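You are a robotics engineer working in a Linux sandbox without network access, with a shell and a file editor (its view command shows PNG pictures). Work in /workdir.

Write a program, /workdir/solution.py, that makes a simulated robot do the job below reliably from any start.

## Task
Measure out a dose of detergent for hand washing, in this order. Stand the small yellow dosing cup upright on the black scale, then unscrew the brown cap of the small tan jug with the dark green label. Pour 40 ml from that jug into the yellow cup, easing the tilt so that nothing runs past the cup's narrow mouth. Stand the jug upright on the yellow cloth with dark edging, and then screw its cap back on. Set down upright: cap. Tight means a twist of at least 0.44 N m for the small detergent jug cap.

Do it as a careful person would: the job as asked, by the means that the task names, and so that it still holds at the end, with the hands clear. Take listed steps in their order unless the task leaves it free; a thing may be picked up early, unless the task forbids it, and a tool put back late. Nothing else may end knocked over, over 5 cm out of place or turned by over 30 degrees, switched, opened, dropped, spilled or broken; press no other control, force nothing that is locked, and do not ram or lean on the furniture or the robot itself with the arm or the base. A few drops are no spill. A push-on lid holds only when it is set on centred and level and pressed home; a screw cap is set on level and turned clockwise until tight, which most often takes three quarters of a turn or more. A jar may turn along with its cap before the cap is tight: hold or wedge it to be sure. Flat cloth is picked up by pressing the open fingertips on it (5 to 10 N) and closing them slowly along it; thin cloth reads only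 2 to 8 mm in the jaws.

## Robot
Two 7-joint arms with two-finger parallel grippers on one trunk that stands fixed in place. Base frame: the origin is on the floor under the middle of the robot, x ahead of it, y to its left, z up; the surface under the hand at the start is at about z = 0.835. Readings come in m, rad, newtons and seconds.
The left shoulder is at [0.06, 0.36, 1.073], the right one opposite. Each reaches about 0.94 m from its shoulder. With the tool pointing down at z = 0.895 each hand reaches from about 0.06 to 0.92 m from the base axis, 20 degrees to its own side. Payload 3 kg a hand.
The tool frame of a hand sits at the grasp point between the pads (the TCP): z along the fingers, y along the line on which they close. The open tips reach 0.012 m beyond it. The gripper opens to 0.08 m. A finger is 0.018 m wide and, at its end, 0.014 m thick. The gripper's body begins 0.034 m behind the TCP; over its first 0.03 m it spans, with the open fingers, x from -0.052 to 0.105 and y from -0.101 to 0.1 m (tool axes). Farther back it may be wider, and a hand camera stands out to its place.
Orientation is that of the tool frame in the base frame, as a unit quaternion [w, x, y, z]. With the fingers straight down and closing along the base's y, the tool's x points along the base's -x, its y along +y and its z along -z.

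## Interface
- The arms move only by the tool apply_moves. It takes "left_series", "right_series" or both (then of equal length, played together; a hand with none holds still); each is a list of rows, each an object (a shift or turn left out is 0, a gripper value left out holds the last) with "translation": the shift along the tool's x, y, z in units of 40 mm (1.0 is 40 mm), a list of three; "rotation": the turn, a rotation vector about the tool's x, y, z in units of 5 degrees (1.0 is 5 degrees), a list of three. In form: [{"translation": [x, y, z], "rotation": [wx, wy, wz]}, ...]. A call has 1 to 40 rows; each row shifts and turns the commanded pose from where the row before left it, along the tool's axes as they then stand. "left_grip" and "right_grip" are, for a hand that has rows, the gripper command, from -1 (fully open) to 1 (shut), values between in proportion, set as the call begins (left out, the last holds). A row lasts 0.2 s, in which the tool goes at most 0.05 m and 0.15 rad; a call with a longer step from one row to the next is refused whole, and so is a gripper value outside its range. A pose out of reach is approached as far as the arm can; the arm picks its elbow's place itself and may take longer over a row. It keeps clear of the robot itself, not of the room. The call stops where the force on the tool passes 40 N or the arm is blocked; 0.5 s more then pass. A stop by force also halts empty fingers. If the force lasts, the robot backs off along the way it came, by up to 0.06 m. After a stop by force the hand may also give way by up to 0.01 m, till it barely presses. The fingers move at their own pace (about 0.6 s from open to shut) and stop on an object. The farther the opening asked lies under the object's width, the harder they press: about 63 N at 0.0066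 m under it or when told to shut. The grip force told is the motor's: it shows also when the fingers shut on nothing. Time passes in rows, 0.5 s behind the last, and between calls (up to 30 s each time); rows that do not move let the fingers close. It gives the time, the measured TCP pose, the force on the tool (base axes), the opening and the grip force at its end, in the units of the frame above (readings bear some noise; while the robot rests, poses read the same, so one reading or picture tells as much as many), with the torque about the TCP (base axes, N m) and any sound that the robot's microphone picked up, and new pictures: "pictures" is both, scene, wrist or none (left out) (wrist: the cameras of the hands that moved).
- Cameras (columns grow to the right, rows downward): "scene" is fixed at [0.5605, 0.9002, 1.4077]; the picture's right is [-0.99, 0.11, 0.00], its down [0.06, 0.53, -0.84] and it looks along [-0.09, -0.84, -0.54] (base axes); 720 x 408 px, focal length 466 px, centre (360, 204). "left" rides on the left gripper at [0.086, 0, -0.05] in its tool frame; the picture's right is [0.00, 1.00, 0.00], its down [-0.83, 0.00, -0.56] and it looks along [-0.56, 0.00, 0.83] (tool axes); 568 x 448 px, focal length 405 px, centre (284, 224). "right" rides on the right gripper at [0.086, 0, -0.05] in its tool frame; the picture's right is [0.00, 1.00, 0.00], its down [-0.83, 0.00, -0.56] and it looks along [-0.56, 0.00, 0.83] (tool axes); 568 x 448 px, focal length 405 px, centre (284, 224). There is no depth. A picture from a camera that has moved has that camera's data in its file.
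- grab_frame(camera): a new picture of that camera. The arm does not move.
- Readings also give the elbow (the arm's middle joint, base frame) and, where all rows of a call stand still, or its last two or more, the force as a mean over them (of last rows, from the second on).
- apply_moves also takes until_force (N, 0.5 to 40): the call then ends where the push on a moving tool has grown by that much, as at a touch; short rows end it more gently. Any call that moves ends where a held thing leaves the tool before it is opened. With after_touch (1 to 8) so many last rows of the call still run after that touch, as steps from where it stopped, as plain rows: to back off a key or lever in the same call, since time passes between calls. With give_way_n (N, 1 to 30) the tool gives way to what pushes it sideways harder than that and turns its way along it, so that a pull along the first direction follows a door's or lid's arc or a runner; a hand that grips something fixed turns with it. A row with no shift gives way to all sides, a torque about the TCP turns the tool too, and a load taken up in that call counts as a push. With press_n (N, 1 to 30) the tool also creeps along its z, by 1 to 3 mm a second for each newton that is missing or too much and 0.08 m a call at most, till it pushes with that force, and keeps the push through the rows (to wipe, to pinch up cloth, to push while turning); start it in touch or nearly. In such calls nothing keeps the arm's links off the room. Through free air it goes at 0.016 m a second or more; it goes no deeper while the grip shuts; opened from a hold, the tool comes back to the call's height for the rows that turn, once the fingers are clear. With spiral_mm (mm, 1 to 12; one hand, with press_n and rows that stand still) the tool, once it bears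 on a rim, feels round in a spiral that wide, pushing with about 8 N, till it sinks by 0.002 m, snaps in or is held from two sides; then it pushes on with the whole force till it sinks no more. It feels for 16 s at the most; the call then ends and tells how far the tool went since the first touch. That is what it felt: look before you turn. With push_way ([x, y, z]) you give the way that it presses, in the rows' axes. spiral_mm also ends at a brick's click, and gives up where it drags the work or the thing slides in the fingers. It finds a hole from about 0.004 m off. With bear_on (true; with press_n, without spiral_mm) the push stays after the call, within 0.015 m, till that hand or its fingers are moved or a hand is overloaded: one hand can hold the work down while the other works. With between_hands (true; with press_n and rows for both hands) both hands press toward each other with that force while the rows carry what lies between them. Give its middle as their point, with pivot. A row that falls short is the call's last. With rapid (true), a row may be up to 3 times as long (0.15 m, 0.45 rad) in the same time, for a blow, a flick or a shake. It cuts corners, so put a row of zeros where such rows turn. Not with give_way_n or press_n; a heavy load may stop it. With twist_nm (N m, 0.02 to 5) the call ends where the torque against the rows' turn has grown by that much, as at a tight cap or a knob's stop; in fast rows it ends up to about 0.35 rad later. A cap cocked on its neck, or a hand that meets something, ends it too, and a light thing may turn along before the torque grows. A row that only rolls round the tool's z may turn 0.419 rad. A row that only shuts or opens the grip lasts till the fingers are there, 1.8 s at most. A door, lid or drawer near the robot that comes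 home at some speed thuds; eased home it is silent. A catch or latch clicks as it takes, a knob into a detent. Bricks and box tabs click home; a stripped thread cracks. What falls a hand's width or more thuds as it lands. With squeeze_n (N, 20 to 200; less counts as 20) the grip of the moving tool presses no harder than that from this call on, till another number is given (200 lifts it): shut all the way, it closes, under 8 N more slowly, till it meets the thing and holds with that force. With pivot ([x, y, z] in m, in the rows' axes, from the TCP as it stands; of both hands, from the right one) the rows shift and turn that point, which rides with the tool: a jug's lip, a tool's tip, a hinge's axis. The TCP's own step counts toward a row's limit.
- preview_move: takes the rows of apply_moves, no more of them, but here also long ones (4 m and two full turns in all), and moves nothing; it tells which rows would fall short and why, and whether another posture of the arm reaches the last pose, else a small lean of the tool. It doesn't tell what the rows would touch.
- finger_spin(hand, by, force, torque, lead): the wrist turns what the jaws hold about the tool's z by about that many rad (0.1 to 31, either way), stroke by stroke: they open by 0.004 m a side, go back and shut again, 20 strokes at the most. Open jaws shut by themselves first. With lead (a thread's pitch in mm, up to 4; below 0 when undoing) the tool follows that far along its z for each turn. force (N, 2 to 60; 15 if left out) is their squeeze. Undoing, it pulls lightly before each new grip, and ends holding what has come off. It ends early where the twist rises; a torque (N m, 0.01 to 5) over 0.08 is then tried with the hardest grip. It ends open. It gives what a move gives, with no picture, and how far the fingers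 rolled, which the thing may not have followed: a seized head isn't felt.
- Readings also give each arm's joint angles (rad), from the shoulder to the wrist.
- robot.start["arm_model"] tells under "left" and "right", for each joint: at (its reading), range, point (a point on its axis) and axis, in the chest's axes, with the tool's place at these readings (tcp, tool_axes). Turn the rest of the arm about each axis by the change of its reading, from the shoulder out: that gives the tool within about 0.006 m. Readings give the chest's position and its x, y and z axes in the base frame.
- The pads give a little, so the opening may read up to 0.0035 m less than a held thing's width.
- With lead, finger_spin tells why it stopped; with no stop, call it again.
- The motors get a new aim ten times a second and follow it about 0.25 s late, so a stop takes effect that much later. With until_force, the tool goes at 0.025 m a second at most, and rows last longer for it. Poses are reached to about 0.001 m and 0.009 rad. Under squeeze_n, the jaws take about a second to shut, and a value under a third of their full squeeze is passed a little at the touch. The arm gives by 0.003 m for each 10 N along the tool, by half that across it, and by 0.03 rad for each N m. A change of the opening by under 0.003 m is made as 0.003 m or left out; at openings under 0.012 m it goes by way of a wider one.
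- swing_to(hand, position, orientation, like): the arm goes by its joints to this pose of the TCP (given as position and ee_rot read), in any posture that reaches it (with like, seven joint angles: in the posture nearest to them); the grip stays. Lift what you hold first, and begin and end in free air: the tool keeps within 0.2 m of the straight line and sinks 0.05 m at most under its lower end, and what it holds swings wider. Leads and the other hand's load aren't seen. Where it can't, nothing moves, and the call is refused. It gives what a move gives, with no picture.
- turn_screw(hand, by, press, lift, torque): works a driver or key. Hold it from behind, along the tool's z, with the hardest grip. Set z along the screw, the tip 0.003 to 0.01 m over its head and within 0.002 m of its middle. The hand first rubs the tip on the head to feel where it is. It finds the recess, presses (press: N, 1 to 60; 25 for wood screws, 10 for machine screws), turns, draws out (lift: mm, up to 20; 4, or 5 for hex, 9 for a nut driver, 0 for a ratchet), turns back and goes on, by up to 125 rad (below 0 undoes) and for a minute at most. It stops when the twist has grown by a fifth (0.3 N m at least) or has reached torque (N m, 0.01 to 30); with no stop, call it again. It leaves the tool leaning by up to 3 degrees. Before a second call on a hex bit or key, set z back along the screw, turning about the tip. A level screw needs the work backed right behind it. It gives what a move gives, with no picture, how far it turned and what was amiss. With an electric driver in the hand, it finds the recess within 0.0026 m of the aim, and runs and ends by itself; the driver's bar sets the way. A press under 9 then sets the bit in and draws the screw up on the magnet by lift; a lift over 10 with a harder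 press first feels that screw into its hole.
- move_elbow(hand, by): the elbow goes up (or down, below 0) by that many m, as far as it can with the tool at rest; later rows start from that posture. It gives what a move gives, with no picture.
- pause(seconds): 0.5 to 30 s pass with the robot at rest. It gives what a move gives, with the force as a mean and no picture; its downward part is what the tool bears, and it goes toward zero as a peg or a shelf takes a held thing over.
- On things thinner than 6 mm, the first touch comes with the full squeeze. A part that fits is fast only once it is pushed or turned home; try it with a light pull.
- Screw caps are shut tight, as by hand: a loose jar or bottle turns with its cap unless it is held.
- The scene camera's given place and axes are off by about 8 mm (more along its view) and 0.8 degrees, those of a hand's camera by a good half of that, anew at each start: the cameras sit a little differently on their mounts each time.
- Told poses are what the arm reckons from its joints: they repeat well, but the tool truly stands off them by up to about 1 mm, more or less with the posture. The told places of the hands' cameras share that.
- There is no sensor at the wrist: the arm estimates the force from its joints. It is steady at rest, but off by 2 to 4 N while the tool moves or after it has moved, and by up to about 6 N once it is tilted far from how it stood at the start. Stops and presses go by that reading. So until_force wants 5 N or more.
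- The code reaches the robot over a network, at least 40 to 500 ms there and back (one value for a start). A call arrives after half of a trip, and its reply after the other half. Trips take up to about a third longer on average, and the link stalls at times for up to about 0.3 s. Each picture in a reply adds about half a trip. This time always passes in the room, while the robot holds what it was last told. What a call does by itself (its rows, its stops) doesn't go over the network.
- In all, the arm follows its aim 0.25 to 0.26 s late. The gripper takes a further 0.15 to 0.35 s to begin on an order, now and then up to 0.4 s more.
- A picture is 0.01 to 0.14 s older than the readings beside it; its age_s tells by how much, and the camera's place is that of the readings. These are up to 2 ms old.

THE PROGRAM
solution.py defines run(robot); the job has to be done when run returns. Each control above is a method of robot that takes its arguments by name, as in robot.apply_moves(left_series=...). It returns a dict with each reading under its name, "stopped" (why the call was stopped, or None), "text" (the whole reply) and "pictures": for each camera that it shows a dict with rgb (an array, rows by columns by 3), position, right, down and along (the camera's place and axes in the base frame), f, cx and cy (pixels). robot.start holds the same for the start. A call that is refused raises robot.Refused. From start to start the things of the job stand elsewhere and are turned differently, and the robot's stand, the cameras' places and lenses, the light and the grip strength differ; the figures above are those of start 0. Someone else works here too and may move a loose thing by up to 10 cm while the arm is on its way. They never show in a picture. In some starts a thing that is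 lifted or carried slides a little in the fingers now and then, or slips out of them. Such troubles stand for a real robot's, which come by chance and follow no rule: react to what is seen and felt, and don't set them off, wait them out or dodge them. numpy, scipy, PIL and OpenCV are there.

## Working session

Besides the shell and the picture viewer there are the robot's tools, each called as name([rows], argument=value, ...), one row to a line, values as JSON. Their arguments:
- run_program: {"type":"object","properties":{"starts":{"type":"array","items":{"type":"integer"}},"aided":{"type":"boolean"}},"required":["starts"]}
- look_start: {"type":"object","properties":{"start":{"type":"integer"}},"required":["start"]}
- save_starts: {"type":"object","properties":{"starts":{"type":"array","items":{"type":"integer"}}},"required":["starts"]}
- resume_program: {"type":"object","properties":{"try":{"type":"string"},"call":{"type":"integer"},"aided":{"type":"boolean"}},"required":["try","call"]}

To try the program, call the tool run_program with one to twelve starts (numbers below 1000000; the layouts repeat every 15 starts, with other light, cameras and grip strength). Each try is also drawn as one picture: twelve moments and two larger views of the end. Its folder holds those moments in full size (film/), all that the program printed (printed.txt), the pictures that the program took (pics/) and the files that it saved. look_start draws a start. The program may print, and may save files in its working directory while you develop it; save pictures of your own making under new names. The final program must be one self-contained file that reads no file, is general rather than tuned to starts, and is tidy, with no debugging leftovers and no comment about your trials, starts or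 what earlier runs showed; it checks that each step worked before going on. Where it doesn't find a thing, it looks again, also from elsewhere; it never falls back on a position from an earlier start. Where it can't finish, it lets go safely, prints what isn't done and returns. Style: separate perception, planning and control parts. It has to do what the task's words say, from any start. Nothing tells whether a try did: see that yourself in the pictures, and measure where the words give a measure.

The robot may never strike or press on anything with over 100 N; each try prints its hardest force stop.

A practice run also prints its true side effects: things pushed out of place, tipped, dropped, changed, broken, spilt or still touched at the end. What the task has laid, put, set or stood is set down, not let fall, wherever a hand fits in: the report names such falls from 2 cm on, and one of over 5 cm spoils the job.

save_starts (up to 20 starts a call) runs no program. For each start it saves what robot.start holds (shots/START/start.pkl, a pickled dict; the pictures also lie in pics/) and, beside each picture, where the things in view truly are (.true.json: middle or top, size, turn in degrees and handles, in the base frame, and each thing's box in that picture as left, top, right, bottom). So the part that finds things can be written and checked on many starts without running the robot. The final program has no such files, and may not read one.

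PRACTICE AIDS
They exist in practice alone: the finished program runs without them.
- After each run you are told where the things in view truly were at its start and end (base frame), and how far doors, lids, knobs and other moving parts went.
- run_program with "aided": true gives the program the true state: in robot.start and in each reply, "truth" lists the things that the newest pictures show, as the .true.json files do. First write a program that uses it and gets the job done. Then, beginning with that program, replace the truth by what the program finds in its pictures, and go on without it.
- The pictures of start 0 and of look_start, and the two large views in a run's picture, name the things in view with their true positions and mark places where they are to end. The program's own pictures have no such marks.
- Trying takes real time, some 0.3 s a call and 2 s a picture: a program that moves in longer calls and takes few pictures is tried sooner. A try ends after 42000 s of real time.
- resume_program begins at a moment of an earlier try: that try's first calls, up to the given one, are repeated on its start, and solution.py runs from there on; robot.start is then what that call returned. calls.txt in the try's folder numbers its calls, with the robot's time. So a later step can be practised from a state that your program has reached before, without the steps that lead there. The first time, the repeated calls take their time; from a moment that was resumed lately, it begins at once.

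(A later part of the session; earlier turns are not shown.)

```bash
cd /workdir/dev; cat p0_geo.py p1_things.py p5_plan.py
```

```text
"""Measure out a dose of detergent: cup onto the scale, cap off, pour, jug onto the cloth, cap on.

The file has four parts: geometry, perception, planning and control.
Lengths are in metres and angles in degrees unless a name says otherwise.
"""
from collections import namedtuple
from contextlib import suppress
from functools import cached_property
from itertools import combinations, product

import cv2
import numpy as np
from scipy.optimize import least_squares
from scipy.spatial import Delaunay, cKDTree
from scipy.spatial.transform import Rotation

# ============================================================================ geometry

UP = np.array([0.0, 0.0, 1.0])


class Pose:
    """A rigid placement: position p and rotation matrix R."""

    def __init__(self, p=(0, 0, 0), R=np.eye(3)):
        self.p, self.R = np.array(p, float), np.array(R, float)

    def __matmul__(self, other):
        return Pose(self.p + self.R @ other.p, self.R @ other.R)

    def __call__(self, points):
        return np.asarray(points) @ self.R.T + self.p

    def inv(self):
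        return Pose(-self.R.T @ self.p, self.R.T)

    def shifted(self, by):
        return Pose(self.p + by, self.R)

    def raised(self, by):
        return self.shifted(by * UP)

    def at_height(self, z):
        return self.raised(z - self.p[2])

    def gap(self, other):
        """Distance and angle to another pose."""
        return np.linalg.norm(self.p - other.p), np.degrees(np.linalg.norm(log_rot(self.R.T @ other.R)))

    def apart(self, other):
        """Distance to another pose as seen from above."""
        return np.linalg.norm(self.p[:2] - other.p[:2])

    @property
    def yaw(self):
        return bearing(self.R[:, 0])

    @property
    def lean(self):
        return np.degrees(np.arccos(np.clip(self.R[2, 2], -1, 1)))


def exp_rot(vector_rad):
    return cv2.Rodrigues(np.array(vector_rad, float))[0]


def log_rot(R):
    return Rotation.from_matrix(R).as_rotvec()


def turn(axis, angle):
    return exp_rot(np.asarray(axis, float) * np.radians(angle))


def swing_between(a, b):
    """The least turn, as a vector in rad, that takes one direction into another."""
    axis = np.cross(a, b)
    return axis / max(np.linalg.norm(axis), 1e-9) * np.arctan2(np.linalg.norm(axis), np.dot(a, b))


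def heading(angle):
    return np.array([np.cos(np.radians(angle)), np.sin(np.radians(angle)), 0.0])


def bearing(vector):
    return np.degrees(np.arctan2(vector[1], vector[0]))


def wrap(angle):
    return (angle + 180) % 360 - 180


def standing(xy, z, yaw=0.0):
    return Pose([xy[0], xy[1], z], turn(UP, yaw))


def tool_axes(azimuth, dip=90.0):
    """Fingers point along the azimuth, dipped below the level; the camera trails or hangs under them."""
    return turn(UP, azimuth) @ turn([0, 1, 0], dip - 90) @ np.diag([-1.0, 1.0, -1.0])


def tool_angles(tool):
    """Azimuth and dip of a tool whose jaws close along a level line."""
    return bearing(tool.R[:, 1]) - 90, 90 + np.degrees(np.arctan2(tool.R[2, 0], -tool.R[2, 2]))


def ring(a, b, z, power=2.0, x=0.0, n=24):
    """Level superellipse with half axes a and b; a higher power gives a squarer outline."""
    t = np.linspace(0, 2 * np.pi, n, endpoint=False)
    c, s = np.cos(t), np.sin(t)
    return np.c_[x + a * np.sign(c) * np.abs(c) ** (2 / power), b * np.sign(s) * np.abs(s) ** (2 / power), np.full(n, z)]


def block(low, high, step=0.012):
    """Points that fill a box."""
    return np.array(list(product(*[np.linspace(a, b, max(2, int((b - a) / step) + 1)) for a, b in zip(low, high)])))


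def solid(shape, step=0.007):
    """Points that fill a list of convex point sets."""
    grids = [block(part.min(0), part.max(0), step) for part in shape]
    return np.vstack([*shape, *(grid[Delaunay(part).find_simplex(grid) >= 0] for part, grid in zip(shape, grids))])


# ---------------------------------------------------------------------------- what is known of robot and things

COUNTER_Z = 0.835
CLOTH_Z = COUNTER_Z + 0.012
CAMERA_ON_TOOL = Pose([0.086, 0, -0.05], np.column_stack([[0, 1, 0], [-0.8269, 0, -0.5624], [-0.5624, 0, 0.8269]]))
PAD_MARKS = np.array([[-0.0051, 0.04, 0.0114], [0.0061, 0.05, 0.0111]])  # innermost and topmost point of a pad in the picture
FINGER = np.vstack([block([-0.01, -0.001, 0], [0.01, 0.018, 0.013], 1), block([-0.012, 0, -0.034], [0.012, 0.03, -0.012], 1)])
OPEN_FINGERS = np.vstack([block([-0.009, 0.04 * side, -0.034], [0.009, 0.058 * side, 0.012]) for side in (-1, 1)])
HAND = np.vstack([
    block([-0.032, -0.103, -0.105], [0.032, 0.103, -0.034]), block([-0.052, -0.022, -0.09], [0, 0.022, -0.034]),
    block([0.06, -0.02, -0.085], [0.11, 0.02, -0.034]), block([-0.05, -0.05, -0.26], [0.05, 0.05, -0.105], 0.02), OPEN_FINGERS,
])


def drum(r_low, r_high, z_low, z_high):
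    return np.vstack([ring(r_low, r_low, z_low), ring(r_high, r_high, z_high)])


def rod(start, end, radius):
    ball = radius * np.vstack([ring(np.cos(a), np.cos(a), np.sin(a), n=8) for a in (-1.2, -0.5, 0, 0.5, 1.2)])
    return np.vstack([ball + start, ball + end])


# A shape is a list of convex point sets; its origin lies in the middle of its foot.
CUP_RADIUS, CUP_HEIGHT = 0.0278, 0.057
CUP = [drum(0.024, CUP_RADIUS, 0, CUP_HEIGHT)]

CAP_HEIGHT = 0.042
CAP = [drum(0.0184, 0.0184, 0, 0.016), np.vstack([drum(0.0146, 0.0142, 0.016, 0.039), ring(0.012, 0.012, CAP_HEIGHT)])]

# The jug's z runs up through its neck and its x points to its handle.
NECK_RADIUS, NECK_TOP, CAP_SEAT = 0.0136, 0.176, 0.163
JUG = [
    np.vstack([ring(0.0365, 0.0265, 0, 4), ring(0.0395, 0.0306, 0.005, 4), ring(0.0395, 0.0306, 0.128, 4),
               ring(0.0364, 0.0271, 0.138, 3.3), ring(0.0289, 0.021, 0.15, 2.4), ring(0.0156, 0.0156, 0.16)]),
    drum(NECK_RADIUS, NECK_RADIUS, 0.155, NECK_TOP),
    np.vstack([ring(a, b, z, 3, 0.054) for a, b, z in ((0.0185, 0.0242, 0.001), (0.0205, 0.0262, 0.008), (0.0205, 0.0262, 0.048), (0.0155, 0.0212, 0.056))]),
    rod([0.068, 0, 0.05], [0.066, 0, 0.123], 0.007),
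    rod([0.066, 0, 0.123], [0.0556, 0, 0.137], 0.007),
    rod([0.0556, 0, 0.137], [0.034, 0, 0.137], 0.007),
]

# The scale's origin lies under the middle of its display, and its x points to its pan.
SCALE_MIDDLE, SCALE_HALF, SCALE_HEIGHT = 0.085, np.array([0.11, 0.085]), 0.018
PAN_AT = np.array([0.103, 0, SCALE_HEIGHT])
DISPLAY_HALF = np.array([0.01275, 0.03075])
DISPLAY = [block([*-DISPLAY_HALF, SCALE_HEIGHT], [*DISPLAY_HALF, SCALE_HEIGHT], 1)]
SCALE = [np.vstack([ring(*SCALE_HALF, z, 12, SCALE_MIDDLE, n=40) for z in (0.003, SCALE_HEIGHT)])]

# How a thing looks: its shapes by colour, the foremost first.
CUP_LOOK = {"cup": CUP}
CAP_LOOK = {"cap": CAP}
OPEN_JUG_LOOK = {"jug": JUG}
SHUT_JUG_LOOK = {"cap": [part + CAP_SEAT * UP for part in CAP], "jug": JUG}
SCALE_LOOK = {"display": DISPLAY, "black": SCALE}

# Colours as margins that must all be positive, from the roots of the white-balanced channels:
# r is red less green, y is green less blue and l is green.
COLOURS = {
    "cup": lambda r, y, l: [(r - 0.56) / 0.12, (y - 1.75) / 0.2],
    "cap": lambda r, y, l: [(r - 0.62) / 0.2, (r + 0.1 - y) / 0.15, (y - r + 1.0) / 0.2, (2.1 - r) / 0.15],
    "jug": lambda r, y, l: [(r - 0.52) / 0.12, (1.9 - y) / 0.2, (y - 0.6) / 0.2, (y - r) / 0.15],
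    "label": lambda r, y, l: [(0.15 - r) / 0.1, (r + 0.8) / 0.1, (y - 0.5) / 0.15, (1.5 - y) / 0.15, (10 - l) / 0.7],
    "cloth": lambda r, y, l: [(0.42 - r) / 0.12, (r + 0.7) / 0.15, (y - 1.9) / 0.4],
    "display": lambda r, y, l: [(-0.2 - r) / 0.1, (r + 1.0) / 0.15, (0.9 - y) / 0.2, (l - 8) / 1.0],
    "black": lambda r, y, l: [(8.8 - l) / 1.0, (0.4 - np.abs(r)) / 0.1, (0.5 - np.abs(y)) / 0.15],
}

# A grip: how far above the thing's foot it is, what the jaws may read on it, and their squeeze in N.
Grip = namedtuple("Grip", "z narrowest widest squeeze")
CUP_GRIP = Grip(0.043, 0.046, 0.059, 20)
CAP_GRIP = Grip(0.032, 0.024, 0.04, 20)
SHUT_JUG_GRIP = Grip(CAP_SEAT + CAP_GRIP.z, 0.024, 0.04, 200)
OPEN_JUG_GRIP = Grip(0.174, 0.022, 0.04, 200)
FLANK_GRIP = Grip(0.103, 0.055, 0.066, 200)


class Thing:
    """A loose thing, and where it was last seen or felt. While a hand holds it, its pose rides with that hand."""

    def __init__(self, name, look, grip=None, side_lean=None):
        """A round thing is given the lean that it has when it lies on its side."""
        self.name, self.look, self.grip = name, look, grip
        self.is_round = side_lean is not None
        self.rests = [self.resting_at(lean) for lean in ((0, side_lean, 180) if self.is_round else (0,))]
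        self.holder, self.in_holder, self.located = None, None, False

    @property
    def shape(self):
        return sum(self.look.values(), [])

    def resting_at(self, lean):
        """The thing on the level z = 0; if it leans, with its middle over the origin."""
        R = turn([0, 1, 0], lean)
        points = np.vstack(self.shape) @ R.T
        return Pose([-points[:, 0].mean(), 0, -points[:, 2].min()], R) if lean else Pose()

    @property
    def pose(self):
        return self.holder.pose @ self.in_holder if self.holder else self.in_holder

    @pose.setter
    def pose(self, pose):
        self.in_holder = self.holder.pose.inv() @ pose if self.holder else pose

    def pass_to(self, holder):
        pose, self.holder = self.pose, holder
        self.pose = pose


class Cloth:
    """The folded cloth, by points that cover its yellow top face."""

    def __init__(self, points):
        self.points, self.p = points, points.mean(0)

    def distance(self, point):
        return np.linalg.norm(self.points[:, :2] - point[:2], axis=1).min()


# ============================================================================ planning

SHOULDERS = {"left": np.array([0.06, 0.36, 1.073]), "right": np.array([0.06, -0.36, 1.073])}
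PARKED = {"left": Pose([0.42, 0.58, 1.2], tool_axes(0)), "right": Pose([0.42, -0.34, 1.24], tool_axes(0))}
EASY_AZIMUTH = {"left": -15, "right": 25}
CLEAR_Z = COUNTER_Z + 0.26  # a hand above this passes over the jug, even with the cup in its jaws

# Pictures that cover the counter in front of the arms: point looked at, azimuth, dip, distance.
OVERVIEW = {
    "right": [((0.55, 0.05, 0.88), -35, 98, 0.42), ((0.56, 0.11, 0.92), 10, 103, 0.42),
              ((0.53, 0.16, 0.89), 40, 85, 0.44), ((0.50, 0.28, 0.84), 65, 94, 0.42)],
    "left": [((0.53, 0.36, 0.84), 45, 90, 0.43), ((0.53, 0.42, 0.84), 0, 100, 0.44), ((0.53, 0.32, 0.84), -35, 88, 0.48),
             ((0.56, 0.16, 0.93), -60, 100, 0.42), ((0.56, 0.18, 0.93), -5, 105, 0.42)],
}
WORKSPACE = (0.55, 0.28), 0.38  # middle and half width
SEARCH_PLACES = {"left": [(0.55, 0.25), (0.55, 0.45), (0.55, 0.7), (0.55, 0.0)], "right": [(0.55, 0.25), (0.55, 0.05), (0.55, -0.15), (0.55, 0.45)]}

SIDE_GRIP = Pose([-0.0175, 0, FLANK_GRIP.z], tool_axes(0, 20))  # on the jug's flanks, from the side without the handle

# The jug's yaw at each of its stations, and the heading of the pour from the handle's.
OPENING_YAW, WAITING_YAW, POURING_YAW, RESTING_YAW, POUR_HEADING = -85, -75, -110, -70, 55
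POUR_POINT = 0.013 * heading(POUR_HEADING) + 0.157 * UP  # where the stream leaves the jug
JUG_POINTS = solid(JUG)
RIGHTS_ITSELF = 22  # the lean from which cup and cap safely rock onto their feet


def overreach(side, tool):
    """How far the wrist would lie beyond the arm's easy reach."""
    wrist = tool.inv()(SHOULDERS[side]) + [0, 0, 0.21]
    return max(0, np.hypot(wrist[2], np.linalg.norm(wrist[:2]) - 0.088) - 0.695)


def within_reach(side, tool):
    """The pose, drawn toward the shoulder if need be."""
    return tool.shifted(-1.2 * overreach(side, tool) * heading(bearing(tool.p - SHOULDERS[side])))


def azimuth_range(side, place):
    """How far the wrist turns a downward tool at a place."""
    return bearing(place.p - SHOULDERS[side]) + np.array({"left": (-180, 85), "right": (-85, 180)}[side])


def unwrapped(azimuth, low, high):
    return (low + high) / 2 + wrap(azimuth - (low + high) / 2)


# ---------------------------------------------------------------------------- where to look from

def camera_at(target, azimuth, dip, distance):
    """Tool pose from which the hand's camera looks at a point."""
    camera = Pose(R=tool_axes(azimuth, dip)) @ CAMERA_ON_TOOL
    return Pose(np.asarray(target) - distance * camera.R[:, 2] - camera.p, tool_axes(azimuth, dip))


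def looks_around(side, place, over_load):
    """Tool poses for pictures of one place from three sides; over a load in the jaws, the camera aims farther ahead."""
    poses = [camera_at([*place[:2], COUNTER_Z + 0.06], EASY_AZIMUTH[side] + offset, dip, 0.37) for offset, dip in ((50, 92), (0, 108), (-50, 92))]
    return [within_reach(side, pose @ Pose(R=turn([0, 1, 0], -12 * over_load))) for pose in poses]


def watching_poses(scale):
    """Tool poses from which the right camera sees display, cup and jug at once; the closest come first."""
    target = scale([0.05, 0.02, 0.075])
    return [camera_at(target, *choice) for choice in ((85, 62, 0.32), (90, 55, 0.34), (75, 66, 0.35))]


# ---------------------------------------------------------------------------- where things go

def beside_scale(scale, ahead, left, yaw=0.0):
    return standing(scale([SCALE_MIDDLE + ahead, left, 0]), COUNTER_Z, yaw)


def off_cloth(wanted, cloth, clearance):
    """The place nearest to the one wanted that leaves this much room to the cloth."""
    places = [wanted.shifted([dx, dy, 0]) for dx, dy in product(np.arange(-0.02, 0.051, 0.01), np.arange(-0.05, 0.061, 0.01))]
    return min(places, key=lambda place: place.apart(wanted) + 5 * max(0, clearance - cloth.distance(place.p)))


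def opening_place(scale, cloth):
    """Where the jug stands for opening: in both hands' reach, between the scale and the cloth."""
    return off_cloth(beside_scale(scale, -0.05, -0.25, OPENING_YAW), cloth, 0.11)


def cap_place(scale, cloth):
    """Where the cap waits: in both hands' reach, and well back from the counter's edge."""
    hover = within_reach("right", Pose(beside_scale(scale, 0.05, -0.29).p + 0.16 * UP, tool_axes(0)))
    return off_cloth(standing(hover.p, COUNTER_Z), cloth, 0.055)


def cap_aside(cloth):
    """Where the right hand holds the cap while the jug is carried."""
    return at_clear_height("right", Pose(cloth.p + [0.05, -0.14, 0], tool_axes(5)))


def waiting_place(scale):
    """Where the jug hangs ready for pouring."""
    return beside_scale(scale, -0.05, 0.18, WAITING_YAW)


def resting_place(cloth):
    """The jug with its heavy end well inside the soft edge of the cloth."""
    return standing(cloth.p + 0.016 * heading(RESTING_YAW), CLOTH_Z, RESTING_YAW)


def stands_at(pose, place, within=0.03):
    return pose.apart(place) < within and abs(pose.p[2] - place.p[2]) < 0.008 and pose.lean < 7


# ---------------------------------------------------------------------------- how to grip, carry and put down

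class Room:
    """Where a hand has room: over the front of the counter, clear of the things on it and of the clutter round them."""

    def __init__(self, scale, cloth, things):
        self.into_scale = beside_scale(scale, 0, 0, scale.yaw).inv()
        self.right_end = self.into_scale(cloth.p)[1] - 0.15
        self.things = cKDTree(np.vstack([thing.pose(solid(thing.shape)) for thing in things] + [np.zeros((1, 3))]))

    def crowding(self, *tools):
        """A cost that sets in as the open hand comes near anything, and is 9 or more where it touches."""
        points = np.vstack([tool(HAND) for tool in tools])
        x, y, z = self.into_scale(points).T
        gaps_and_margins = [
            (self.things.query(points, distance_upper_bound=0.035)[0], 0.035),
            (np.max([np.abs(x) - SCALE_HALF[0], np.abs(y) - SCALE_HALF[1], z - SCALE_HEIGHT], axis=0), 0.004),
            (z, 0.002),
            (SCALE_HALF[0] + 0.135 - x, 0.035),  # bottles and a wall cabinet at the back
            (np.maximum(SCALE_HALF[0] + 0.015 - x, z - 0.036), 0.008),  # low things in front of those
            (np.maximum(y - self.right_end, z - 0.16), 0.02),  # a spray can beyond the cloth
        ]
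        return sum(9 * max(0, 1 - gaps.min() / margin) ** 2 for gaps, margin in gaps_and_margins)

    def is_open_between(self, start, goal):
        """Whether the hand can go straight from one pose to the other without more crowding than at the ends."""
        between = [start.shifted(share * (goal.p - start.p)) for share in np.linspace(0.1, 0.9, 9)]
        return start.gap(goal)[1] < 10 and self.crowding(*between) < self.crowding(start, goal) + 1


def backed_off(tool, distance):
    return tool @ Pose([0, 0, -distance])


def is_low(tool):
    return bool(tool(HAND)[:, 2].min() < CLEAR_Z - 0.005)


def at_clear_height(side, tool):
    return within_reach(side, tool.raised(CLEAR_Z - tool(HAND)[:, 2].min())) if is_low(tool) else tool


def on_axis(pose, height, azimuth, held=Pose(R=tool_axes(0))):
    """Tool pose that puts the TCP, or the foot of what is held, on a thing's axis and in line with it."""
    R = exp_rot(swing_between(tool_axes(azimuth) @ held.R[:, 2], pose.R[:, 2])) @ tool_axes(azimuth)
    return Pose(pose(height * UP) - R @ held.p, R)


def righting_dip(thing, in_hand):
    """The dip at which a held thing stands as near upright as the counter lets the hand go, and the lean that is left."""
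    ups = np.array([tool_axes(0, dip)[2] for dip in range(180)])
    room = (HAND @ ups.T).min(0) - (in_hand(np.vstack(thing.shape)) @ ups.T).min(0)
    leans = np.where(room > 0.003, np.degrees(np.arccos(np.clip(ups @ in_hand.R[:, 2], -1, 1))), 180)
    return leans.argmin(), leans.min()


def plan_pick(thing, side, room):
    """Tool pose that grips the cup or the cap, however it lies, so that it can then be stood up best; and its cost."""
    axis, pose = thing.pose.R[:, 2], thing.pose
    low, high = azimuth_range(side, pose)
    azimuths = EASY_AZIMUTH[side] + np.arange(-270, 271, 15) if abs(axis[2]) > 0.95 else bearing(axis) + np.arange(-360, 361, 180)
    azimuths = azimuths[(low <= azimuths) & (azimuths <= high)]
    points = pose(np.vstack(thing.shape))
    grip_point = pose.p + (thing.grip.z if axis[2] > -0.95 else np.ptp(points[:, 2]) - thing.grip.z) * axis

    def gripping(azimuth, dip):
        tool = Pose(grip_point, tool_axes(azimuth, dip))
        return tool.raised(max(0, points[:, 2].min() + 0.003 - tool(OPEN_FINGERS)[:, 2].min()))

    def cost(choice):
        tool = gripping(*choice)
        way = [backed_off(tool, distance) for distance in (0, 0.05, 0.11)]
        crowding = room.crowding(*way) + 200 * max(overreach(side, pose) for pose in way)
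        lean = righting_dip(thing, tool.inv() @ pose)[1]
        second_go = lean / 10 if lean <= RIGHTS_ITSELF else 5
        return crowding + second_go + abs(choice[1] - 90) / 40 + abs(choice[0] - EASY_AZIMUTH[side]) / 200

    best = min(product(azimuths, range(66, 115, 4 if len(azimuths) < 4 else 12)), key=cost)
    return gripping(*best), cost(best)


def plan_put(thing, place, side, room):
    """Tool pose that stands the held cup or cap on a place. If the grip doesn't allow that, it is laid there for a better one."""
    dip, lean = righting_dip(thing, thing.in_holder)
    wanted, held_dip = tool_angles(thing.holder.pose)
    outward, (low, high) = bearing(place.p - SHOULDERS[side]), azimuth_range(side, place)
    if lean > RIGHTS_ITSELF and thing.pose.lean < 135:
        wanted, dip = wanted + outward - bearing(-thing.pose.R[:, 2]), held_dip
    elif dip < 75:
        wanted = EASY_AZIMUTH[side]
    azimuths = [np.clip(unwrapped(wanted, low, high), low, high), *np.arange(low, high, 15)]
    if dip > 115:  # the arm tips the fingers that far only to its sides
        azimuths = outward + {"left": 1, "right": -1}[side] * np.array([-120, -105, -135, 80])

    def putting(azimuth):
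        held = Pose(R=tool_axes(azimuth, dip)) @ thing.in_holder
        return Pose(place.p - [*held.p[:2], held(np.vstack(thing.shape))[:, 2].min()], tool_axes(azimuth, dip))

    def cost(azimuth):
        tool = putting(azimuth)
        return room.crowding(tool, backed_off(tool, 0.07)) + 200 * overreach(side, tool) + abs(azimuth - azimuths[0]) / 100

    return putting(min(azimuths, key=cost))


def jug_swing(azimuth, jug, goal):
    """Of the jug's turn to a goal, either way round, the part that the left wrist can make from this azimuth."""
    wanted, azimuth = wrap(goal.yaw - jug.yaw), unwrapped(azimuth, *azimuth_range("left", jug))
    swings = [np.clip(azimuth + way, *azimuth_range("left", goal)) - azimuth for way in (wanted, wanted - np.copysign(360, wanted))]
    return min(swings, key=lambda swing: abs(wrap(wanted - swing)))


def plan_top_grip(jug, goal, room):
    """Tool pose that takes the jug by its top so that the wrist can then turn it to its goal."""
    def cost(azimuth):
        wanted = goal.yaw - jug.pose.yaw
        swing = jug_swing(azimuth, jug.pose, goal)
        strain = abs(swing) + max(abs(azimuth + 45), abs(azimuth + swing + 45))
        return room.crowding(on_axis(jug.pose, jug.grip.z, azimuth)) + abs(wrap(wanted - swing)) / 15 + strain / 200

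    return on_axis(jug.pose, jug.grip.z, min(np.arange(*azimuth_range("left", jug.pose), 10), key=cost))


def approach_along(grip):
    """The poses to look from on the way to a grip, and those of the last stretch."""
    return [backed_off(grip, 0.11), backed_off(grip, 0.04)], [backed_off(grip, 0.036), grip]


def approach_flanks(jug):
    """The same for the grip on the jug's flanks."""
    grip = jug @ SIDE_GRIP
    high = jug @ Pose(SIDE_GRIP.p + [-0.09, 0, 0.17], tool_axes(0, 65))
    return [high], [backed_off(grip, 0.07).raised(0.01), backed_off(grip, 0.04), grip]


def flanks_are_open(jug, room):
    return abs(wrap(jug.yaw + 91)) < 29 and room.crowding(*approach_flanks(jug)[1]) < 9


def jug_route(start, goal, cup):
    """Poses of the upright jug that lead to above a goal: low over the counter, and past the cup in front of it."""
    z = COUNTER_Z + 0.052
    lane = [standing([cup.p[0] - 0.084, np.clip(end.p[1], cup.p[1] - 0.25, cup.p[1] + 0.12)], z, -90) for end in (start, goal)]
    return [standing(start.p, z, start.yaw), *(lane if start.apart(goal) > 0.05 else []), standing(goal.p, z, goal.yaw)]


def pouring_tool(tilt, cup, scale, jug_in_hand):
    """Tool pose for a tilt of the jug: it swings in from its waiting place, and pours into the cup from as low as is safe."""
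    share = eased(min(tilt / Dosing.FIRST_TILT, 1))
    yaw = WAITING_YAW + share * (POURING_YAW - WAITING_YAW)
    R = turn(np.cross(UP, heading(yaw + POUR_HEADING)), tilt) @ turn(UP, yaw)
    jug = Pose(share * cup.p + (1 - share) * waiting_place(scale)(POUR_POINT) - R @ POUR_POINT, R)
    tool = jug @ jug_in_hand.inv()
    points = np.vstack([jug(JUG_POINTS), tool(HAND)])
    off_cup = np.linalg.norm(points[:, :2] - cup.p[:2], axis=1) - CUP_RADIUS - 0.01
    off_scale = np.max(np.abs(scale.inv()(points)[:, :2] - [SCALE_MIDDLE, 0]) - SCALE_HALF, axis=1) - 0.01
    floor = np.max([np.full(len(points), COUNTER_Z + 0.018), cup.p[2] + CUP_HEIGHT + 0.016 - np.maximum(off_cup, 0) * 2,
                    COUNTER_Z + SCALE_HEIGHT + 0.023 - np.maximum(off_scale, 0)], axis=0)
    return tool.raised(np.max(floor - points[:, 2]))


def tilt_steps(tilts):
    """The tilts, one a row, that lead from the first of these through the others: gently, but quickly back to stop a stream."""
    steps = []
    for start, goal in zip(tilts, tilts[1:]):
        count = np.ceil(abs(goal - start) / (7 if Dosing.FIRST_TILT <= goal < start else 2.6))
        steps += list(np.linspace(start, goal, 1 + max(1, int(count)))[1:])
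    return steps


def eased(share):
    return share**2 * (3 - 2 * share)


def rows_between(start, goal, pace, roll_near=0.0):
    """Rows for apply_moves along a straight line. The tool rolls the way round that comes nearest to roll_near, in rad."""
    relative = start.R.T @ goal.R
    swing = swing_between(UP, relative[:, 2])
    roll = np.radians(Pose(R=exp_rot(-swing) @ relative).yaw)
    roll += 2 * np.pi * np.round((roll_near - roll) / (2 * np.pi))
    count = max(np.linalg.norm(goal.p - start.p) / pace.step, np.degrees(np.hypot(np.linalg.norm(swing), roll)) / pace.angle, 1)
    shares = eased(np.linspace(0, 1, int(np.ceil(1.5 * count)) + 1)) if pace.eased else np.linspace(0, 1, int(np.ceil(count)) + 1)
    poses = [Pose(start.p + s * (goal.p - start.p), start.R @ exp_rot(s * swing) @ exp_rot(s * roll * UP)) for s in shares]
    steps = [a.inv() @ b for a, b in zip(poses, poses[1:])]
    return [{"translation": (s.p / 0.04).tolist(), "rotation": (np.degrees(log_rot(s.R)) / 5).tolist()} for s in steps]


# ---------------------------------------------------------------------------- how far to tilt

class Dosing:
    """Chooses the jug's tilts from the weights read so far, in grams.

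    Most of the dose runs in as a thin stream. The rest is added by dips, which end by themselves. So is what follows a
    stall, since a stream that has stalled may come again with a gush.
    """

    FIRST_TILT, LAST_TILT, EASE_BACK, STALL = 50.0, 100.0, 5.0, 1.6
    BY_DIPS = 6  # grams

    def __init__(self, dose, empty):
        self.dose, self.empty = dose, empty
        self.tilt, self.poured, self.gain = self.FIRST_TILT, 0, 0.0
        self.flow_tilt, self.flow_poured = self.LAST_TILT, 0  # when the cup was last seen to fill

    @property
    def is_over(self):
        return self.poured >= self.dose - 1 or self.tilt >= self.LAST_TILT

    @property
    def is_stalled(self):
        return self.tilt > self.flow_tilt + self.STALL

    @property
    def wants_stream(self):
        """Whether there is room for a stream, with what is still on its way into the cup."""
        return self.poured + 1.5 * self.gain < self.dose - self.BY_DIPS and not self.is_stalled and not self.is_over

    @property
    def rest_tilt(self):
        """A tilt at which nothing runs."""
        return max(min(self.tilt, self.flow_tilt) - self.EASE_BACK, self.FIRST_TILT)

    def is_plausible(self, weight):
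        """A leap in the weight is a misread display, a touch or a gush: each calls for a halt."""
        return weight is not None and -2 <= weight - self.empty - self.poured <= 9

    def note(self, weight, at_rest=False):
        poured = weight - self.empty
        self.gain, self.poured = 0.0 if at_rest else 0.5 * self.gain + 0.5 * max(poured - self.poured, 0), poured
        if poured >= self.flow_poured + 2:
            self.flow_tilt, self.flow_poured = self.tilt, poured

    def fall_back(self):
        """The pour is to go on from a little short of where it was."""
        self.tilt = max(self.tilt - 2, self.FIRST_TILT)

    def next_tilt(self):
        good_gain = np.clip((self.dose - self.poured) / 8, 0.6, 2.5)
        if self.poured <= 0:
            self.tilt += 0.8
        elif self.gain < 0.6 * good_gain:
            self.tilt += 0.25
        elif self.gain > 2 * good_gain:
            self.tilt -= 0.5
        return self.tilt

    def next_dip(self):
        """The tilts of a dip; in a stall it doesn't dwell."""
        return [self.tilt] * (1 if self.is_stalled else 4) + [self.rest_tilt]

    def note_dip(self, weight):
        gain = weight - self.empty - self.poured
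        if self.is_stalled and gain >= 2:
            self.tilt = max(self.tilt - 0.6 * gain, self.flow_tilt)
        elif gain < 2:
            self.tilt += 0.5 if gain < 1 else 0.2
        self.note(weight, at_rest=True)
```

```bash
cd /workdir/dev; cat p6_ctl.py p3_find.py; cat m5.py flt.py
```

```text
# ============================================================================ control

# A pace: metres and degrees a row at the most, and whether to ease in and out.
Pace = namedtuple("Pace", "step angle eased")
FREE, NEAR, TOUCH = Pace(0.045, 8, False), Pace(0.02, 6, False), Pace(0.004, 1, False)
CARRY, BRIMFUL, TILTING = Pace(0.03, 8, True), Pace(0.025, 4, True), Pace(0.03, 8, False)
WRIST_MIDDLE = -0.785  # rad, the middle of the last joint's range
WRIST_SENSE = {"left": -1, "right": 1}  # how that joint runs as the tool rolls


class Trouble(Exception):
    """Something didn't work out; the step may be tried again."""


class FellShort(Trouble):
    """A hand didn't get to its goal."""


class Arm:
    """One arm with its gripper and its camera."""

    def __init__(self, robot, side):
        self.robot, self.side, self.readings = robot, side, robot.start
        self.camera = Camera()
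        self.goal = self.pose  # of the last rows
        self.held = self.grip = self.held_gap = None

    def reading(self, name):
        return self.readings[f"{self.side}_{name}"]

    @property
    def pose(self):
        return Pose(self.reading("position"), Rotation.from_quat(np.roll(self.reading("ee_rot"), -1)).as_matrix())

    @property
    def gap(self):
        return self.reading("finger_gap")

    def command(self, control, **arguments):
        """Call the robot, and make sure that what is held is still there."""
        try:
            self.readings = getattr(self.robot, control)(**arguments)
        except self.robot.Refused as refusal:
            raise Trouble(f"the robot refused {control}: {refusal}")
        stopped = self.readings["stopped"] or ""
        if self.held and (self.gap < self.held_gap - 0.008 or f"({self.side} hand): the held thing left" in stopped):
            lost = self.held
            self.note_hold(None)
            lost.located = False
            raise Trouble(f"the {lost.name} slipped out of the {self.side} hand")
        return stopped

    def play(self, rows, **options):
        """Play rows, as far as the arm reaches; gives why they were stopped, if they were."""
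        for first in range(0, len(rows), 40):
            stopped = self.command("apply_moves", **{f"{self.side}_series": rows[first:first + 40]}, **options)
            if stopped or any("out of reach" in name for name in self.readings):
                return stopped
        return ""

    def follow(self, poses, pace, start=None, unwind=None, **options):
        """Go through poses in straight lines. On the line to the pose unwind, the wrist rolls toward its middle."""
        rows, self.goal = [], poses[-1]
        for here, there in zip([start or self.pose, *poses], poses):
            rows += rows_between(here, there, pace, self.roll_to_middle(there) if there is unwind else 0)
        return self.play(rows, **options)

    def roll_to_middle(self, goal):
        """The tool's roll in rad that would leave the wrist in the middle of its range at this goal."""
        sweep = wrap(bearing(goal.p - SHOULDERS[self.side]) - bearing(self.pose.p - SHOULDERS[self.side]))
        return np.radians(sweep) * goal.R[2, 2] - WRIST_SENSE[self.side] * (self.reading("joint angles")[6] - WRIST_MIDDLE)

    def move(self, *poses, pace=NEAR, within=0.004, unwind=None):
        """Go through poses and make sure of the last."""
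        for _ in range(3):
            stopped = self.follow(poses, pace, unwind=unwind)
            distance, angle = self.pose.gap(poses[-1])
            if distance < within and angle < 2 or stopped or distance > 0.02 or angle > 10:
                break
            poses, pace, unwind = poses[-1:], NEAR, None
        if distance > 0.006 or angle > 3:
            raise FellShort(f"the {self.side} hand stopped {1000 * distance:.0f} mm and {angle:.0f} degrees short. {stopped}")

    def travel(self, goal):
        """Go to a pose by way of the free room over the things."""
        if self.pose.gap(goal)[0] < 0.004 and self.pose.gap(goal)[1] < 2:
            return
        over = at_clear_height(self.side, goal)
        rise, sink = [at_clear_height(self.side, self.pose)] * is_low(self.pose), [goal] * is_low(goal)
        self.move(*rise, over, *sink, pace=CARRY if self.held else FREE, unwind=over)

    def park(self):
        self.travel(PARKED[self.side])

    def wait(self, seconds):
        self.command("pause", seconds=seconds)

    def look(self):
        """A picture from here. It also tells if a held thing has slid in the jaws; what that hides is disregarded."""
        view = View(self.robot.grab_frame(camera=self.side)["pictures"][self.side], self.camera, self.gap)
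        if self.held:
            seen = confirm([view], self.held.look, self.held.pose, IN_JAWS, self.pose)
            if seen and has_slid(seen, self.held.pose):
                self.held.pose = seen
            view.cover(self.held.shape, self.held.pose)
        return view

    def look_from(self, pose):
        """A picture from this pose, or from as near to it as the arm gets."""
        with suppress(FellShort):
            self.travel(pose)
        return self.look()

    def ease_to(self, pose, force=8):
        """Go slowly over a stretch that has to be free; gives whether it was."""
        for _ in range(2):
            self.follow([pose], TOUCH, until_force=force)
            if self.pose.gap(pose)[0] < 0.004:
                return True
        return False

    def lower(self, onto, force=6):
        """Go down to a pose, and past it if need be, till what is held bears on something. An early stop is tested anew."""
        for again in range(5):
            before = self.pose
            if not self.follow([onto.raised(-0.025)], TOUCH, until_force=force):
                break
            if self.pose.p[2] < onto.p[2] + 0.004 or again and self.pose.gap(before)[0] < 0.003:
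                return
        raise Trouble(f"the {self.held.name} found nothing to stand on")

    def shut_on(self, name, way, grip):
        """Go the last stretch to a grip and shut the jaws."""
        if len(way) > 1:
            self.move(*way[:-1], within=0.002)
        if not self.ease_to(way[-1]):
            raise Trouble(f"the {self.side} hand met something on its way to the {name}")
        self.play([{}], **{f"{self.side}_grip": 1}, squeeze_n=grip.squeeze)
        if not grip.narrowest < self.gap < grip.widest:
            raise Trouble(f"the {self.side} jaws shut to {1000 * self.gap:.0f} mm, which isn't the {name}")

    def take(self, thing, way, grip):
        thing.located = False
        self.shut_on(thing.name, way, grip)
        thing.located = True
        self.note_hold(thing, grip)

    def note_hold(self, thing, grip=None):
        if self.held:
            self.held.pass_to(None)
        self.held, self.grip, self.held_gap = thing, grip, self.gap
        if thing:
            thing.pass_to(self)

    def open(self):
        self.note_hold(None)
        if self.gap < 0.075:
            self.play([{}], **{f"{self.side}_grip": -1})

    def withdraw(self):
        """Let go, draw back along the fingers and rise into the free room."""
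        self.open()
        if is_low(self.pose):
            azimuth, dip = tool_angles(self.pose)
            back = backed_off(self.pose, 0.07)
            if self.follow([back, at_clear_height(self.side, Pose(back.p, tool_axes(azimuth, np.clip(dip, 65, 115))))], NEAR):
                raise Trouble(f"the {self.side} hand met something as it withdrew")

    def put_down(self):
        """Set what is held on whatever is under it."""
        if self.held:
            self.lower(self.pose.raised(COUNTER_Z - self.held.pose.p[2]))
        self.withdraw()

    def spin(self, by_rad, torque, lead_mm):
        return self.command("finger_spin", hand=self.side, by=by_rad, force=60, torque=torque, lead=lead_mm)


# ---------------------------------------------------------------------------- finding things

# How far a pose may be off: shifts, and turns in rad. IN_JAWS is in the tool's axes, the others in the base's.
STANDS_ROUND = np.array([0.03, 0.03, 0, 0, 0, 0])
STANDS_TURNED = np.array([0.03, 0.03, 0, 0, 0, 0.4])
STANDS_LEANING = np.array([0.03, 0.03, 0.006, 0.08, 0.08, 0.4])
LIES_ANYHOW = np.array([0.03, 0.03, 0.012, 0.2, 0.2, 0.4])
SITS_ON_NECK = np.array([0.006, 0.006, 0.008, 0.1, 0.1, 0])
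IN_JAWS = np.array([0.006, 0.002, 0.006, 0.02, 0.1, 0.02])
LEAST_MERIT = 0.5
NEAR_REACH = 5  # pixels
EDGE_TRUST = 6.0  # a whole outline weighs as much as this many marks that are each good to a pixel


def outline_points(view, look, pose):
    """Points along a thing's visible outline, in its own frame, with their outward normals in the picture."""
    into_camera, covers = view.pose.inv() @ pose, []
    for colour, shape in look.items():
        covers.append(view.outlines(shape, pose))
        for index, part in enumerate(shape):
            pixels = view.pixels(into_camera(part))
            hull = cv2.convexHull(pixels.astype(np.float32), returnPoints=False)[:, 0]
            hull = np.r_[hull, hull[0]]
            sides = np.diff(pixels[hull], axis=0)
            lengths = np.maximum(np.linalg.norm(sides, axis=1), 1e-6)
            run = np.r_[0, np.cumsum(lengths)]
            marks = np.arange(0, run[-1], max(5, run[-1] / 150))
            points = np.column_stack([np.interp(marks, run, part[hull, k]) for k in range(3)])
            normals = (sides[:, ::-1] * [1, -1] / lengths[:, None])[np.searchsorted(run, marks, "right") - 1]
            others = sum(covers[:-1], []) + covers[-1][:index] + covers[-1][index + 1:]
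            hidden = (paint(others, view.rgb.shape[:2]) > 0) | ~view.uncovered()
            outside = view.pixels(into_camera(points)) + 2 * normals
            seen = cv2.remap((~hidden).astype(np.uint8), outside[None].astype(np.float32), None, cv2.INTER_NEAREST)[0] > 0
            if seen.any():
                yield colour, points[seen], normals[seen]


def steps_along(image, pixels, normals, reach, width):
    """At each whole offset along the normals, the image's mean just inside less its mean just outside."""
    offsets = np.arange(-reach - width, reach + width) + 0.5
    lines = cv2.remap(image, (pixels[:, None] + offsets[:, None] * normals[:, None]).astype(np.float32), None, cv2.INTER_LINEAR,
                      borderMode=cv2.BORDER_REPLICATE)
    total = np.cumsum(np.concatenate([0 * lines[:, :1], lines], axis=1), axis=1)
    return (2 * total[:, width:-width] - total[:, :-2 * width] - total[:, 2 * width:]) / width


def nearest_edges(view, colour, pixels, normals, reach):
    """Along each normal, how far off the thing's edge lies, and whether there is one.

    From afar the edge is where the colour ends. Near by it is the sharpest change of tone, since sheen pales the rims.
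    """
    fall = steps_along(view.likeness(colour), pixels, normals, reach, 4)
    if reach > NEAR_REACH:
        strength = fall / 1.15
    else:
        change = np.linalg.norm(steps_along(view.tones, pixels, normals, reach, 2) * [3, 3, 1], axis=2)
        strength = np.sqrt(change / 0.7) * np.clip(1 + 0.5 * fall, 0.3, 1.5)
    offsets = np.arange(-reach, reach + 1)
    best = np.argmax(strength * (1 - 0.2 * np.abs(offsets) / reach), axis=1)
    peak = strength[np.arange(len(best)), best]
    weights = np.maximum(strength - 0.8 * peak[:, None], 0) * (np.abs(offsets - offsets[best, None]) <= 2) + 1e-9
    return weights @ offsets / weights.sum(1), peak > 1


def coloured_share(views, look, pose):
    """Of what the pictures show within the thing's outline, the share that has the thing's colours."""
    good = total = 0
    for view in views:
        free = view.uncovered()
        for colour, shape in look.items():
            inside = free & (paint(view.outlines(shape, pose), free.shape) > 0)
            good, total, free = good + np.sum(view.likeness(colour)[inside] >= 0), total + inside.sum(), free & ~inside
    return good / max(total, 300)


def fit(views, look, pose, spread, pivot=None):
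    """Move a thing till its outline lies on its edges in the pictures. Gives the pose and its merit, from 0 to 1."""
    free, pivot = spread > 0, pivot or Pose(pose.p)

    def moved(x):
        change = np.zeros(6)
        change[free] = x * spread[free]
        return pivot @ Pose(change[:3], exp_rot(change[3:])) @ pivot.inv() @ pose

    def misses(x):
        now = moved(x)
        return np.concatenate([np.sum(view.project(now(points)) * normals, axis=1) - goals for view, points, normals, goals in edges])

    x = np.zeros(free.sum())
    for reach in (22, 12, 8, 5, 4):
        edges, count = [], 0
        for view in views:
            for colour, points, normals in outline_points(view, look, moved(x)):
                pixels = view.project(moved(x)(points))
                offsets, sharp = nearest_edges(view, colour, pixels, normals, reach)
                edges.append((view, points[sharp], normals[sharp], (np.sum(pixels * normals, axis=1) + offsets)[sharp]))
                count += len(points)
        if sum(len(edge[1]) for edge in edges) < 12:
            return pose, 0.0
        for _ in range(5):
            miss = misses(x)
            slopes = np.column_stack([(misses(x + 1e-3 * unit) - miss) / 1e-3 for unit in np.eye(len(x))])
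            weighted = slopes.T * EDGE_TRUST / len(miss) / (1 + (miss / (0.45 * reach))**2)
            x = x - np.linalg.solve(weighted @ slopes + np.eye(len(x)), weighted @ miss + x)
    return moved(x), np.sum(np.abs(misses(x)) < 2.5) / max(count, 30) * coloured_share(views, look, moved(x))


def confirm(views, look, pose, spread, pivot=None):
    """The pose of a thing made exact, or None if it isn't about there."""
    seen, merit = fit(views, look, pose, spread, pivot)
    return seen if merit >= LEAST_MERIT and seen.gap(pose)[0] < 0.02 else None


def has_slid(seen, expected):
    """Whether a thing in the jaws is farther off than the hand's own camera may err."""
    distance, angle = seen.gap(expected)
    return distance > 0.006 or angle > 5


def level_spread(thing, pose):
    """How a thing can be moved over a level without a change in how it rests."""
    return STANDS_ROUND if thing.is_round and abs(pose.R[2, 2]) > 0.95 else STANDS_TURNED


def probe_score(views, look, rest, places, yaws, within=1.0):
    """For each place and yaw, how well points inside the thing fall on its colours."""
    score = np.zeros((len(places), len(yaws)))
    for colour, shape in look.items():
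        probes = rest(np.vstack([part.mean(0) + share * (part - part.mean(0))[::step] for part in shape
                                 for share, step in ((0.85, 1 + len(part) // 12), (0.45, 1 + len(part) // 7))]))
        probes = probes[np.hypot(probes[:, 0], probes[:, 1]) < within]
        for view in views if len(probes) else []:
            likeness = view.likeness(colour)
            for k, yaw in enumerate(yaws):
                score[:, k] += view.sample(likeness, places[:, None] + probes @ turn(UP, yaw).T).mean(1)
    return score


def likely_poses(views, thing, rest, level, around, radius):
    """The few poses within a square about a place in which a thing that rests so would best match the colours."""
    steps = np.arange(-radius, radius + 1e-6, 0.006)
    places = np.array([[around[0] + a, around[1] + b, level] for a in steps for b in steps])
    score = probe_score(views, thing.look, rest, places, [0], within=0.024)[:, 0]
    yaws = np.arange(0, 360, 10) if level_spread(thing, rest) is STANDS_TURNED else np.zeros(1)
    found = []
    while len(found) < 6 and score.max() > 0:
        distance = np.linalg.norm(places - places[score.argmax()], axis=1)
        near = places[distance < 0.02]
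        turned = probe_score(views, thing.look, rest, near, yaws)
        for _ in yaws[:2]:
            i, k = np.unravel_index(turned.argmax(), turned.shape)
            found.append((turned[i, k], standing(near[i], level, yaws[k]) @ rest))
            turned[:, np.abs(wrap(yaws - yaws[k])) < 45] = -np.inf
        score[distance < 0.03] = 0
    found.sort(key=lambda item: -item[0])
    return [pose for value, pose in found[:3] if value > 0.5 * found[0][0]]


def find(views, thing, around, radius):
    """Pose of a thing within a square about a place, or None. What the hands take may also lie on the scale, or lean."""
    levels = [COUNTER_Z, COUNTER_Z + SCALE_HEIGHT] if thing.grip else [COUNTER_Z]
    fits = [fit(views, thing.look, pose, level_spread(thing, pose)) for rest, level in product(thing.rests, levels)
            for pose in likely_poses(views, thing, rest, level, around, radius)]
    fits.sort(key=lambda result: -result[1])
    if thing.grip:
        leaning = [fit(views, thing.look, pose, LIES_ANYHOW) for pose, _ in fits[:3]]
        fits += [(pose, 0.9 * merit) for pose, merit in leaning]
    pose, merit = max(fits, key=lambda result: result[1], default=(None, 0))
    return pose if merit >= LEAST_MERIT else None


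def find_cloth(views, around, radius):
    """The yellow cloth with dark edging within a square about a place, or None."""
    step = 0.003
    steps = np.arange(-radius, radius, step)
    grid = np.stack(np.meshgrid(around[0] + steps, around[1] + steps, [CLOTH_Z], indexing="ij"), -1)[:, :, 0]
    yellow, black = (np.max([view.sample(view.likeness(colour), grid) for view in views], axis=0) > 0.3 for colour in ("cloth", "black"))
    count, labels = cv2.connectedComponents(cv2.morphologyEx(yellow.astype(np.uint8), cv2.MORPH_OPEN, np.ones((7, 7))))
    for face in sorted((labels == k for k in range(1, count)), key=np.sum, reverse=True):
        edging = ~yellow & (cv2.dilate(face.astype(np.uint8), np.ones((5, 5))) > 0)
        if face.sum() * step**2 > 0.005 and black[edging].mean() > 0.35:
            return Cloth(grid[face])
    return None
# m5.py first count : random troubles in the mock
import sys
args=sys.argv[1:]; sys.argv=sys.argv[:1]
exec(open('/workdir/dev/mock.py').read().replace("if __name__=='__main__'","if 0"))
_rest=Mock.rest
def rest(s,n,lean=None,shift=(0,0),yaw=None):
    p0=s.o[n]; rng=s.rng; sh=np.array(shift,float)
    for k in range(60):
        s.o[n]=p0; _rest(s,n,lean,sh,yaw); q=s.o[n].p; sc=s.o['scale'].inv()(q)
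        if not np.any(shift) and lean is None: return
        edge=np.max(np.abs(sc[:2]-[SCALE_MIDDLE,0])-SCALE_HALF)
        ok=-0.03<sc[0]<0.2 and q[1]>s.o['cloth'].p[1]-0.1 and abs(edge)>(0.07 if n=='jug' else 0.035) and all(np.linalg.norm((q-s.o[m].p)[:2])>0.1 for m in('cup','jug','cap') if m!=n and not({m,n}=={'jug','cap'} and s.cap!='off') and not any(x and x[0]==m for x in s.held.values()))
        if ok or n=='jug' and not np.any(shift): return
        sh=np.array(shift)+rng.normal(0,0.004*(k+1),2)
Mock.rest=rest
def case(i):
    r=np.random.default_rng(i); k=r.integers(10); d=lambda m:tuple(np.round(heading(r.uniform(0,360))[:2]*r.uniform(0.01,m),3).tolist()); yaw=int(r.integers(360))
    if k<2: ev=('slip','cup',int(r.integers(3,25)),int(r.choice([0,86,86,180])),d(0.06),yaw)
    elif k<6: ev=('slip','cap',int(r.integers(2,150)),int(r.choice([0,97,97,97,180])),d(0.2),yaw)
    elif k<7: ev=('slip','jug',int(r.integers(3,110)),0)
    else:
        n=str(r.choice(['cup','jug','jug','cap','cloth'])); ev=('move',n,int(r.integers(*{'cup':(12,16),'jug':(19,34),'cap':(45,135),'cloth':(10,130)}[n])),d(0.1))
    return int(r.integers(15)),[ev]
for i in (range(int(args[0]),int(args[0])+int(args[1])) if args[0]!='-' else map(int,args[1:])):
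    sys.stdout.write('# %d '%i); sys.stdout.flush()
    try: go(*case(i))
    except Exception as e: print('CRASH',traceback.format_exc()[-600:])
import sys,re
t=''.join(open(f).read() for f in sys.argv[1:]); n=0
for b in t.split('# ')[1:]:
    n+=1; bad=any(w in b for w in('MOCK','Not done','CRASH')) or b.count('Trouble')>1
    if bad: print('# '+'\n'.join(l[:200] for l in re.sub(r'calls.*ml|margins.*hands','',b).strip().split('\n')))
print(n,'cases')
```

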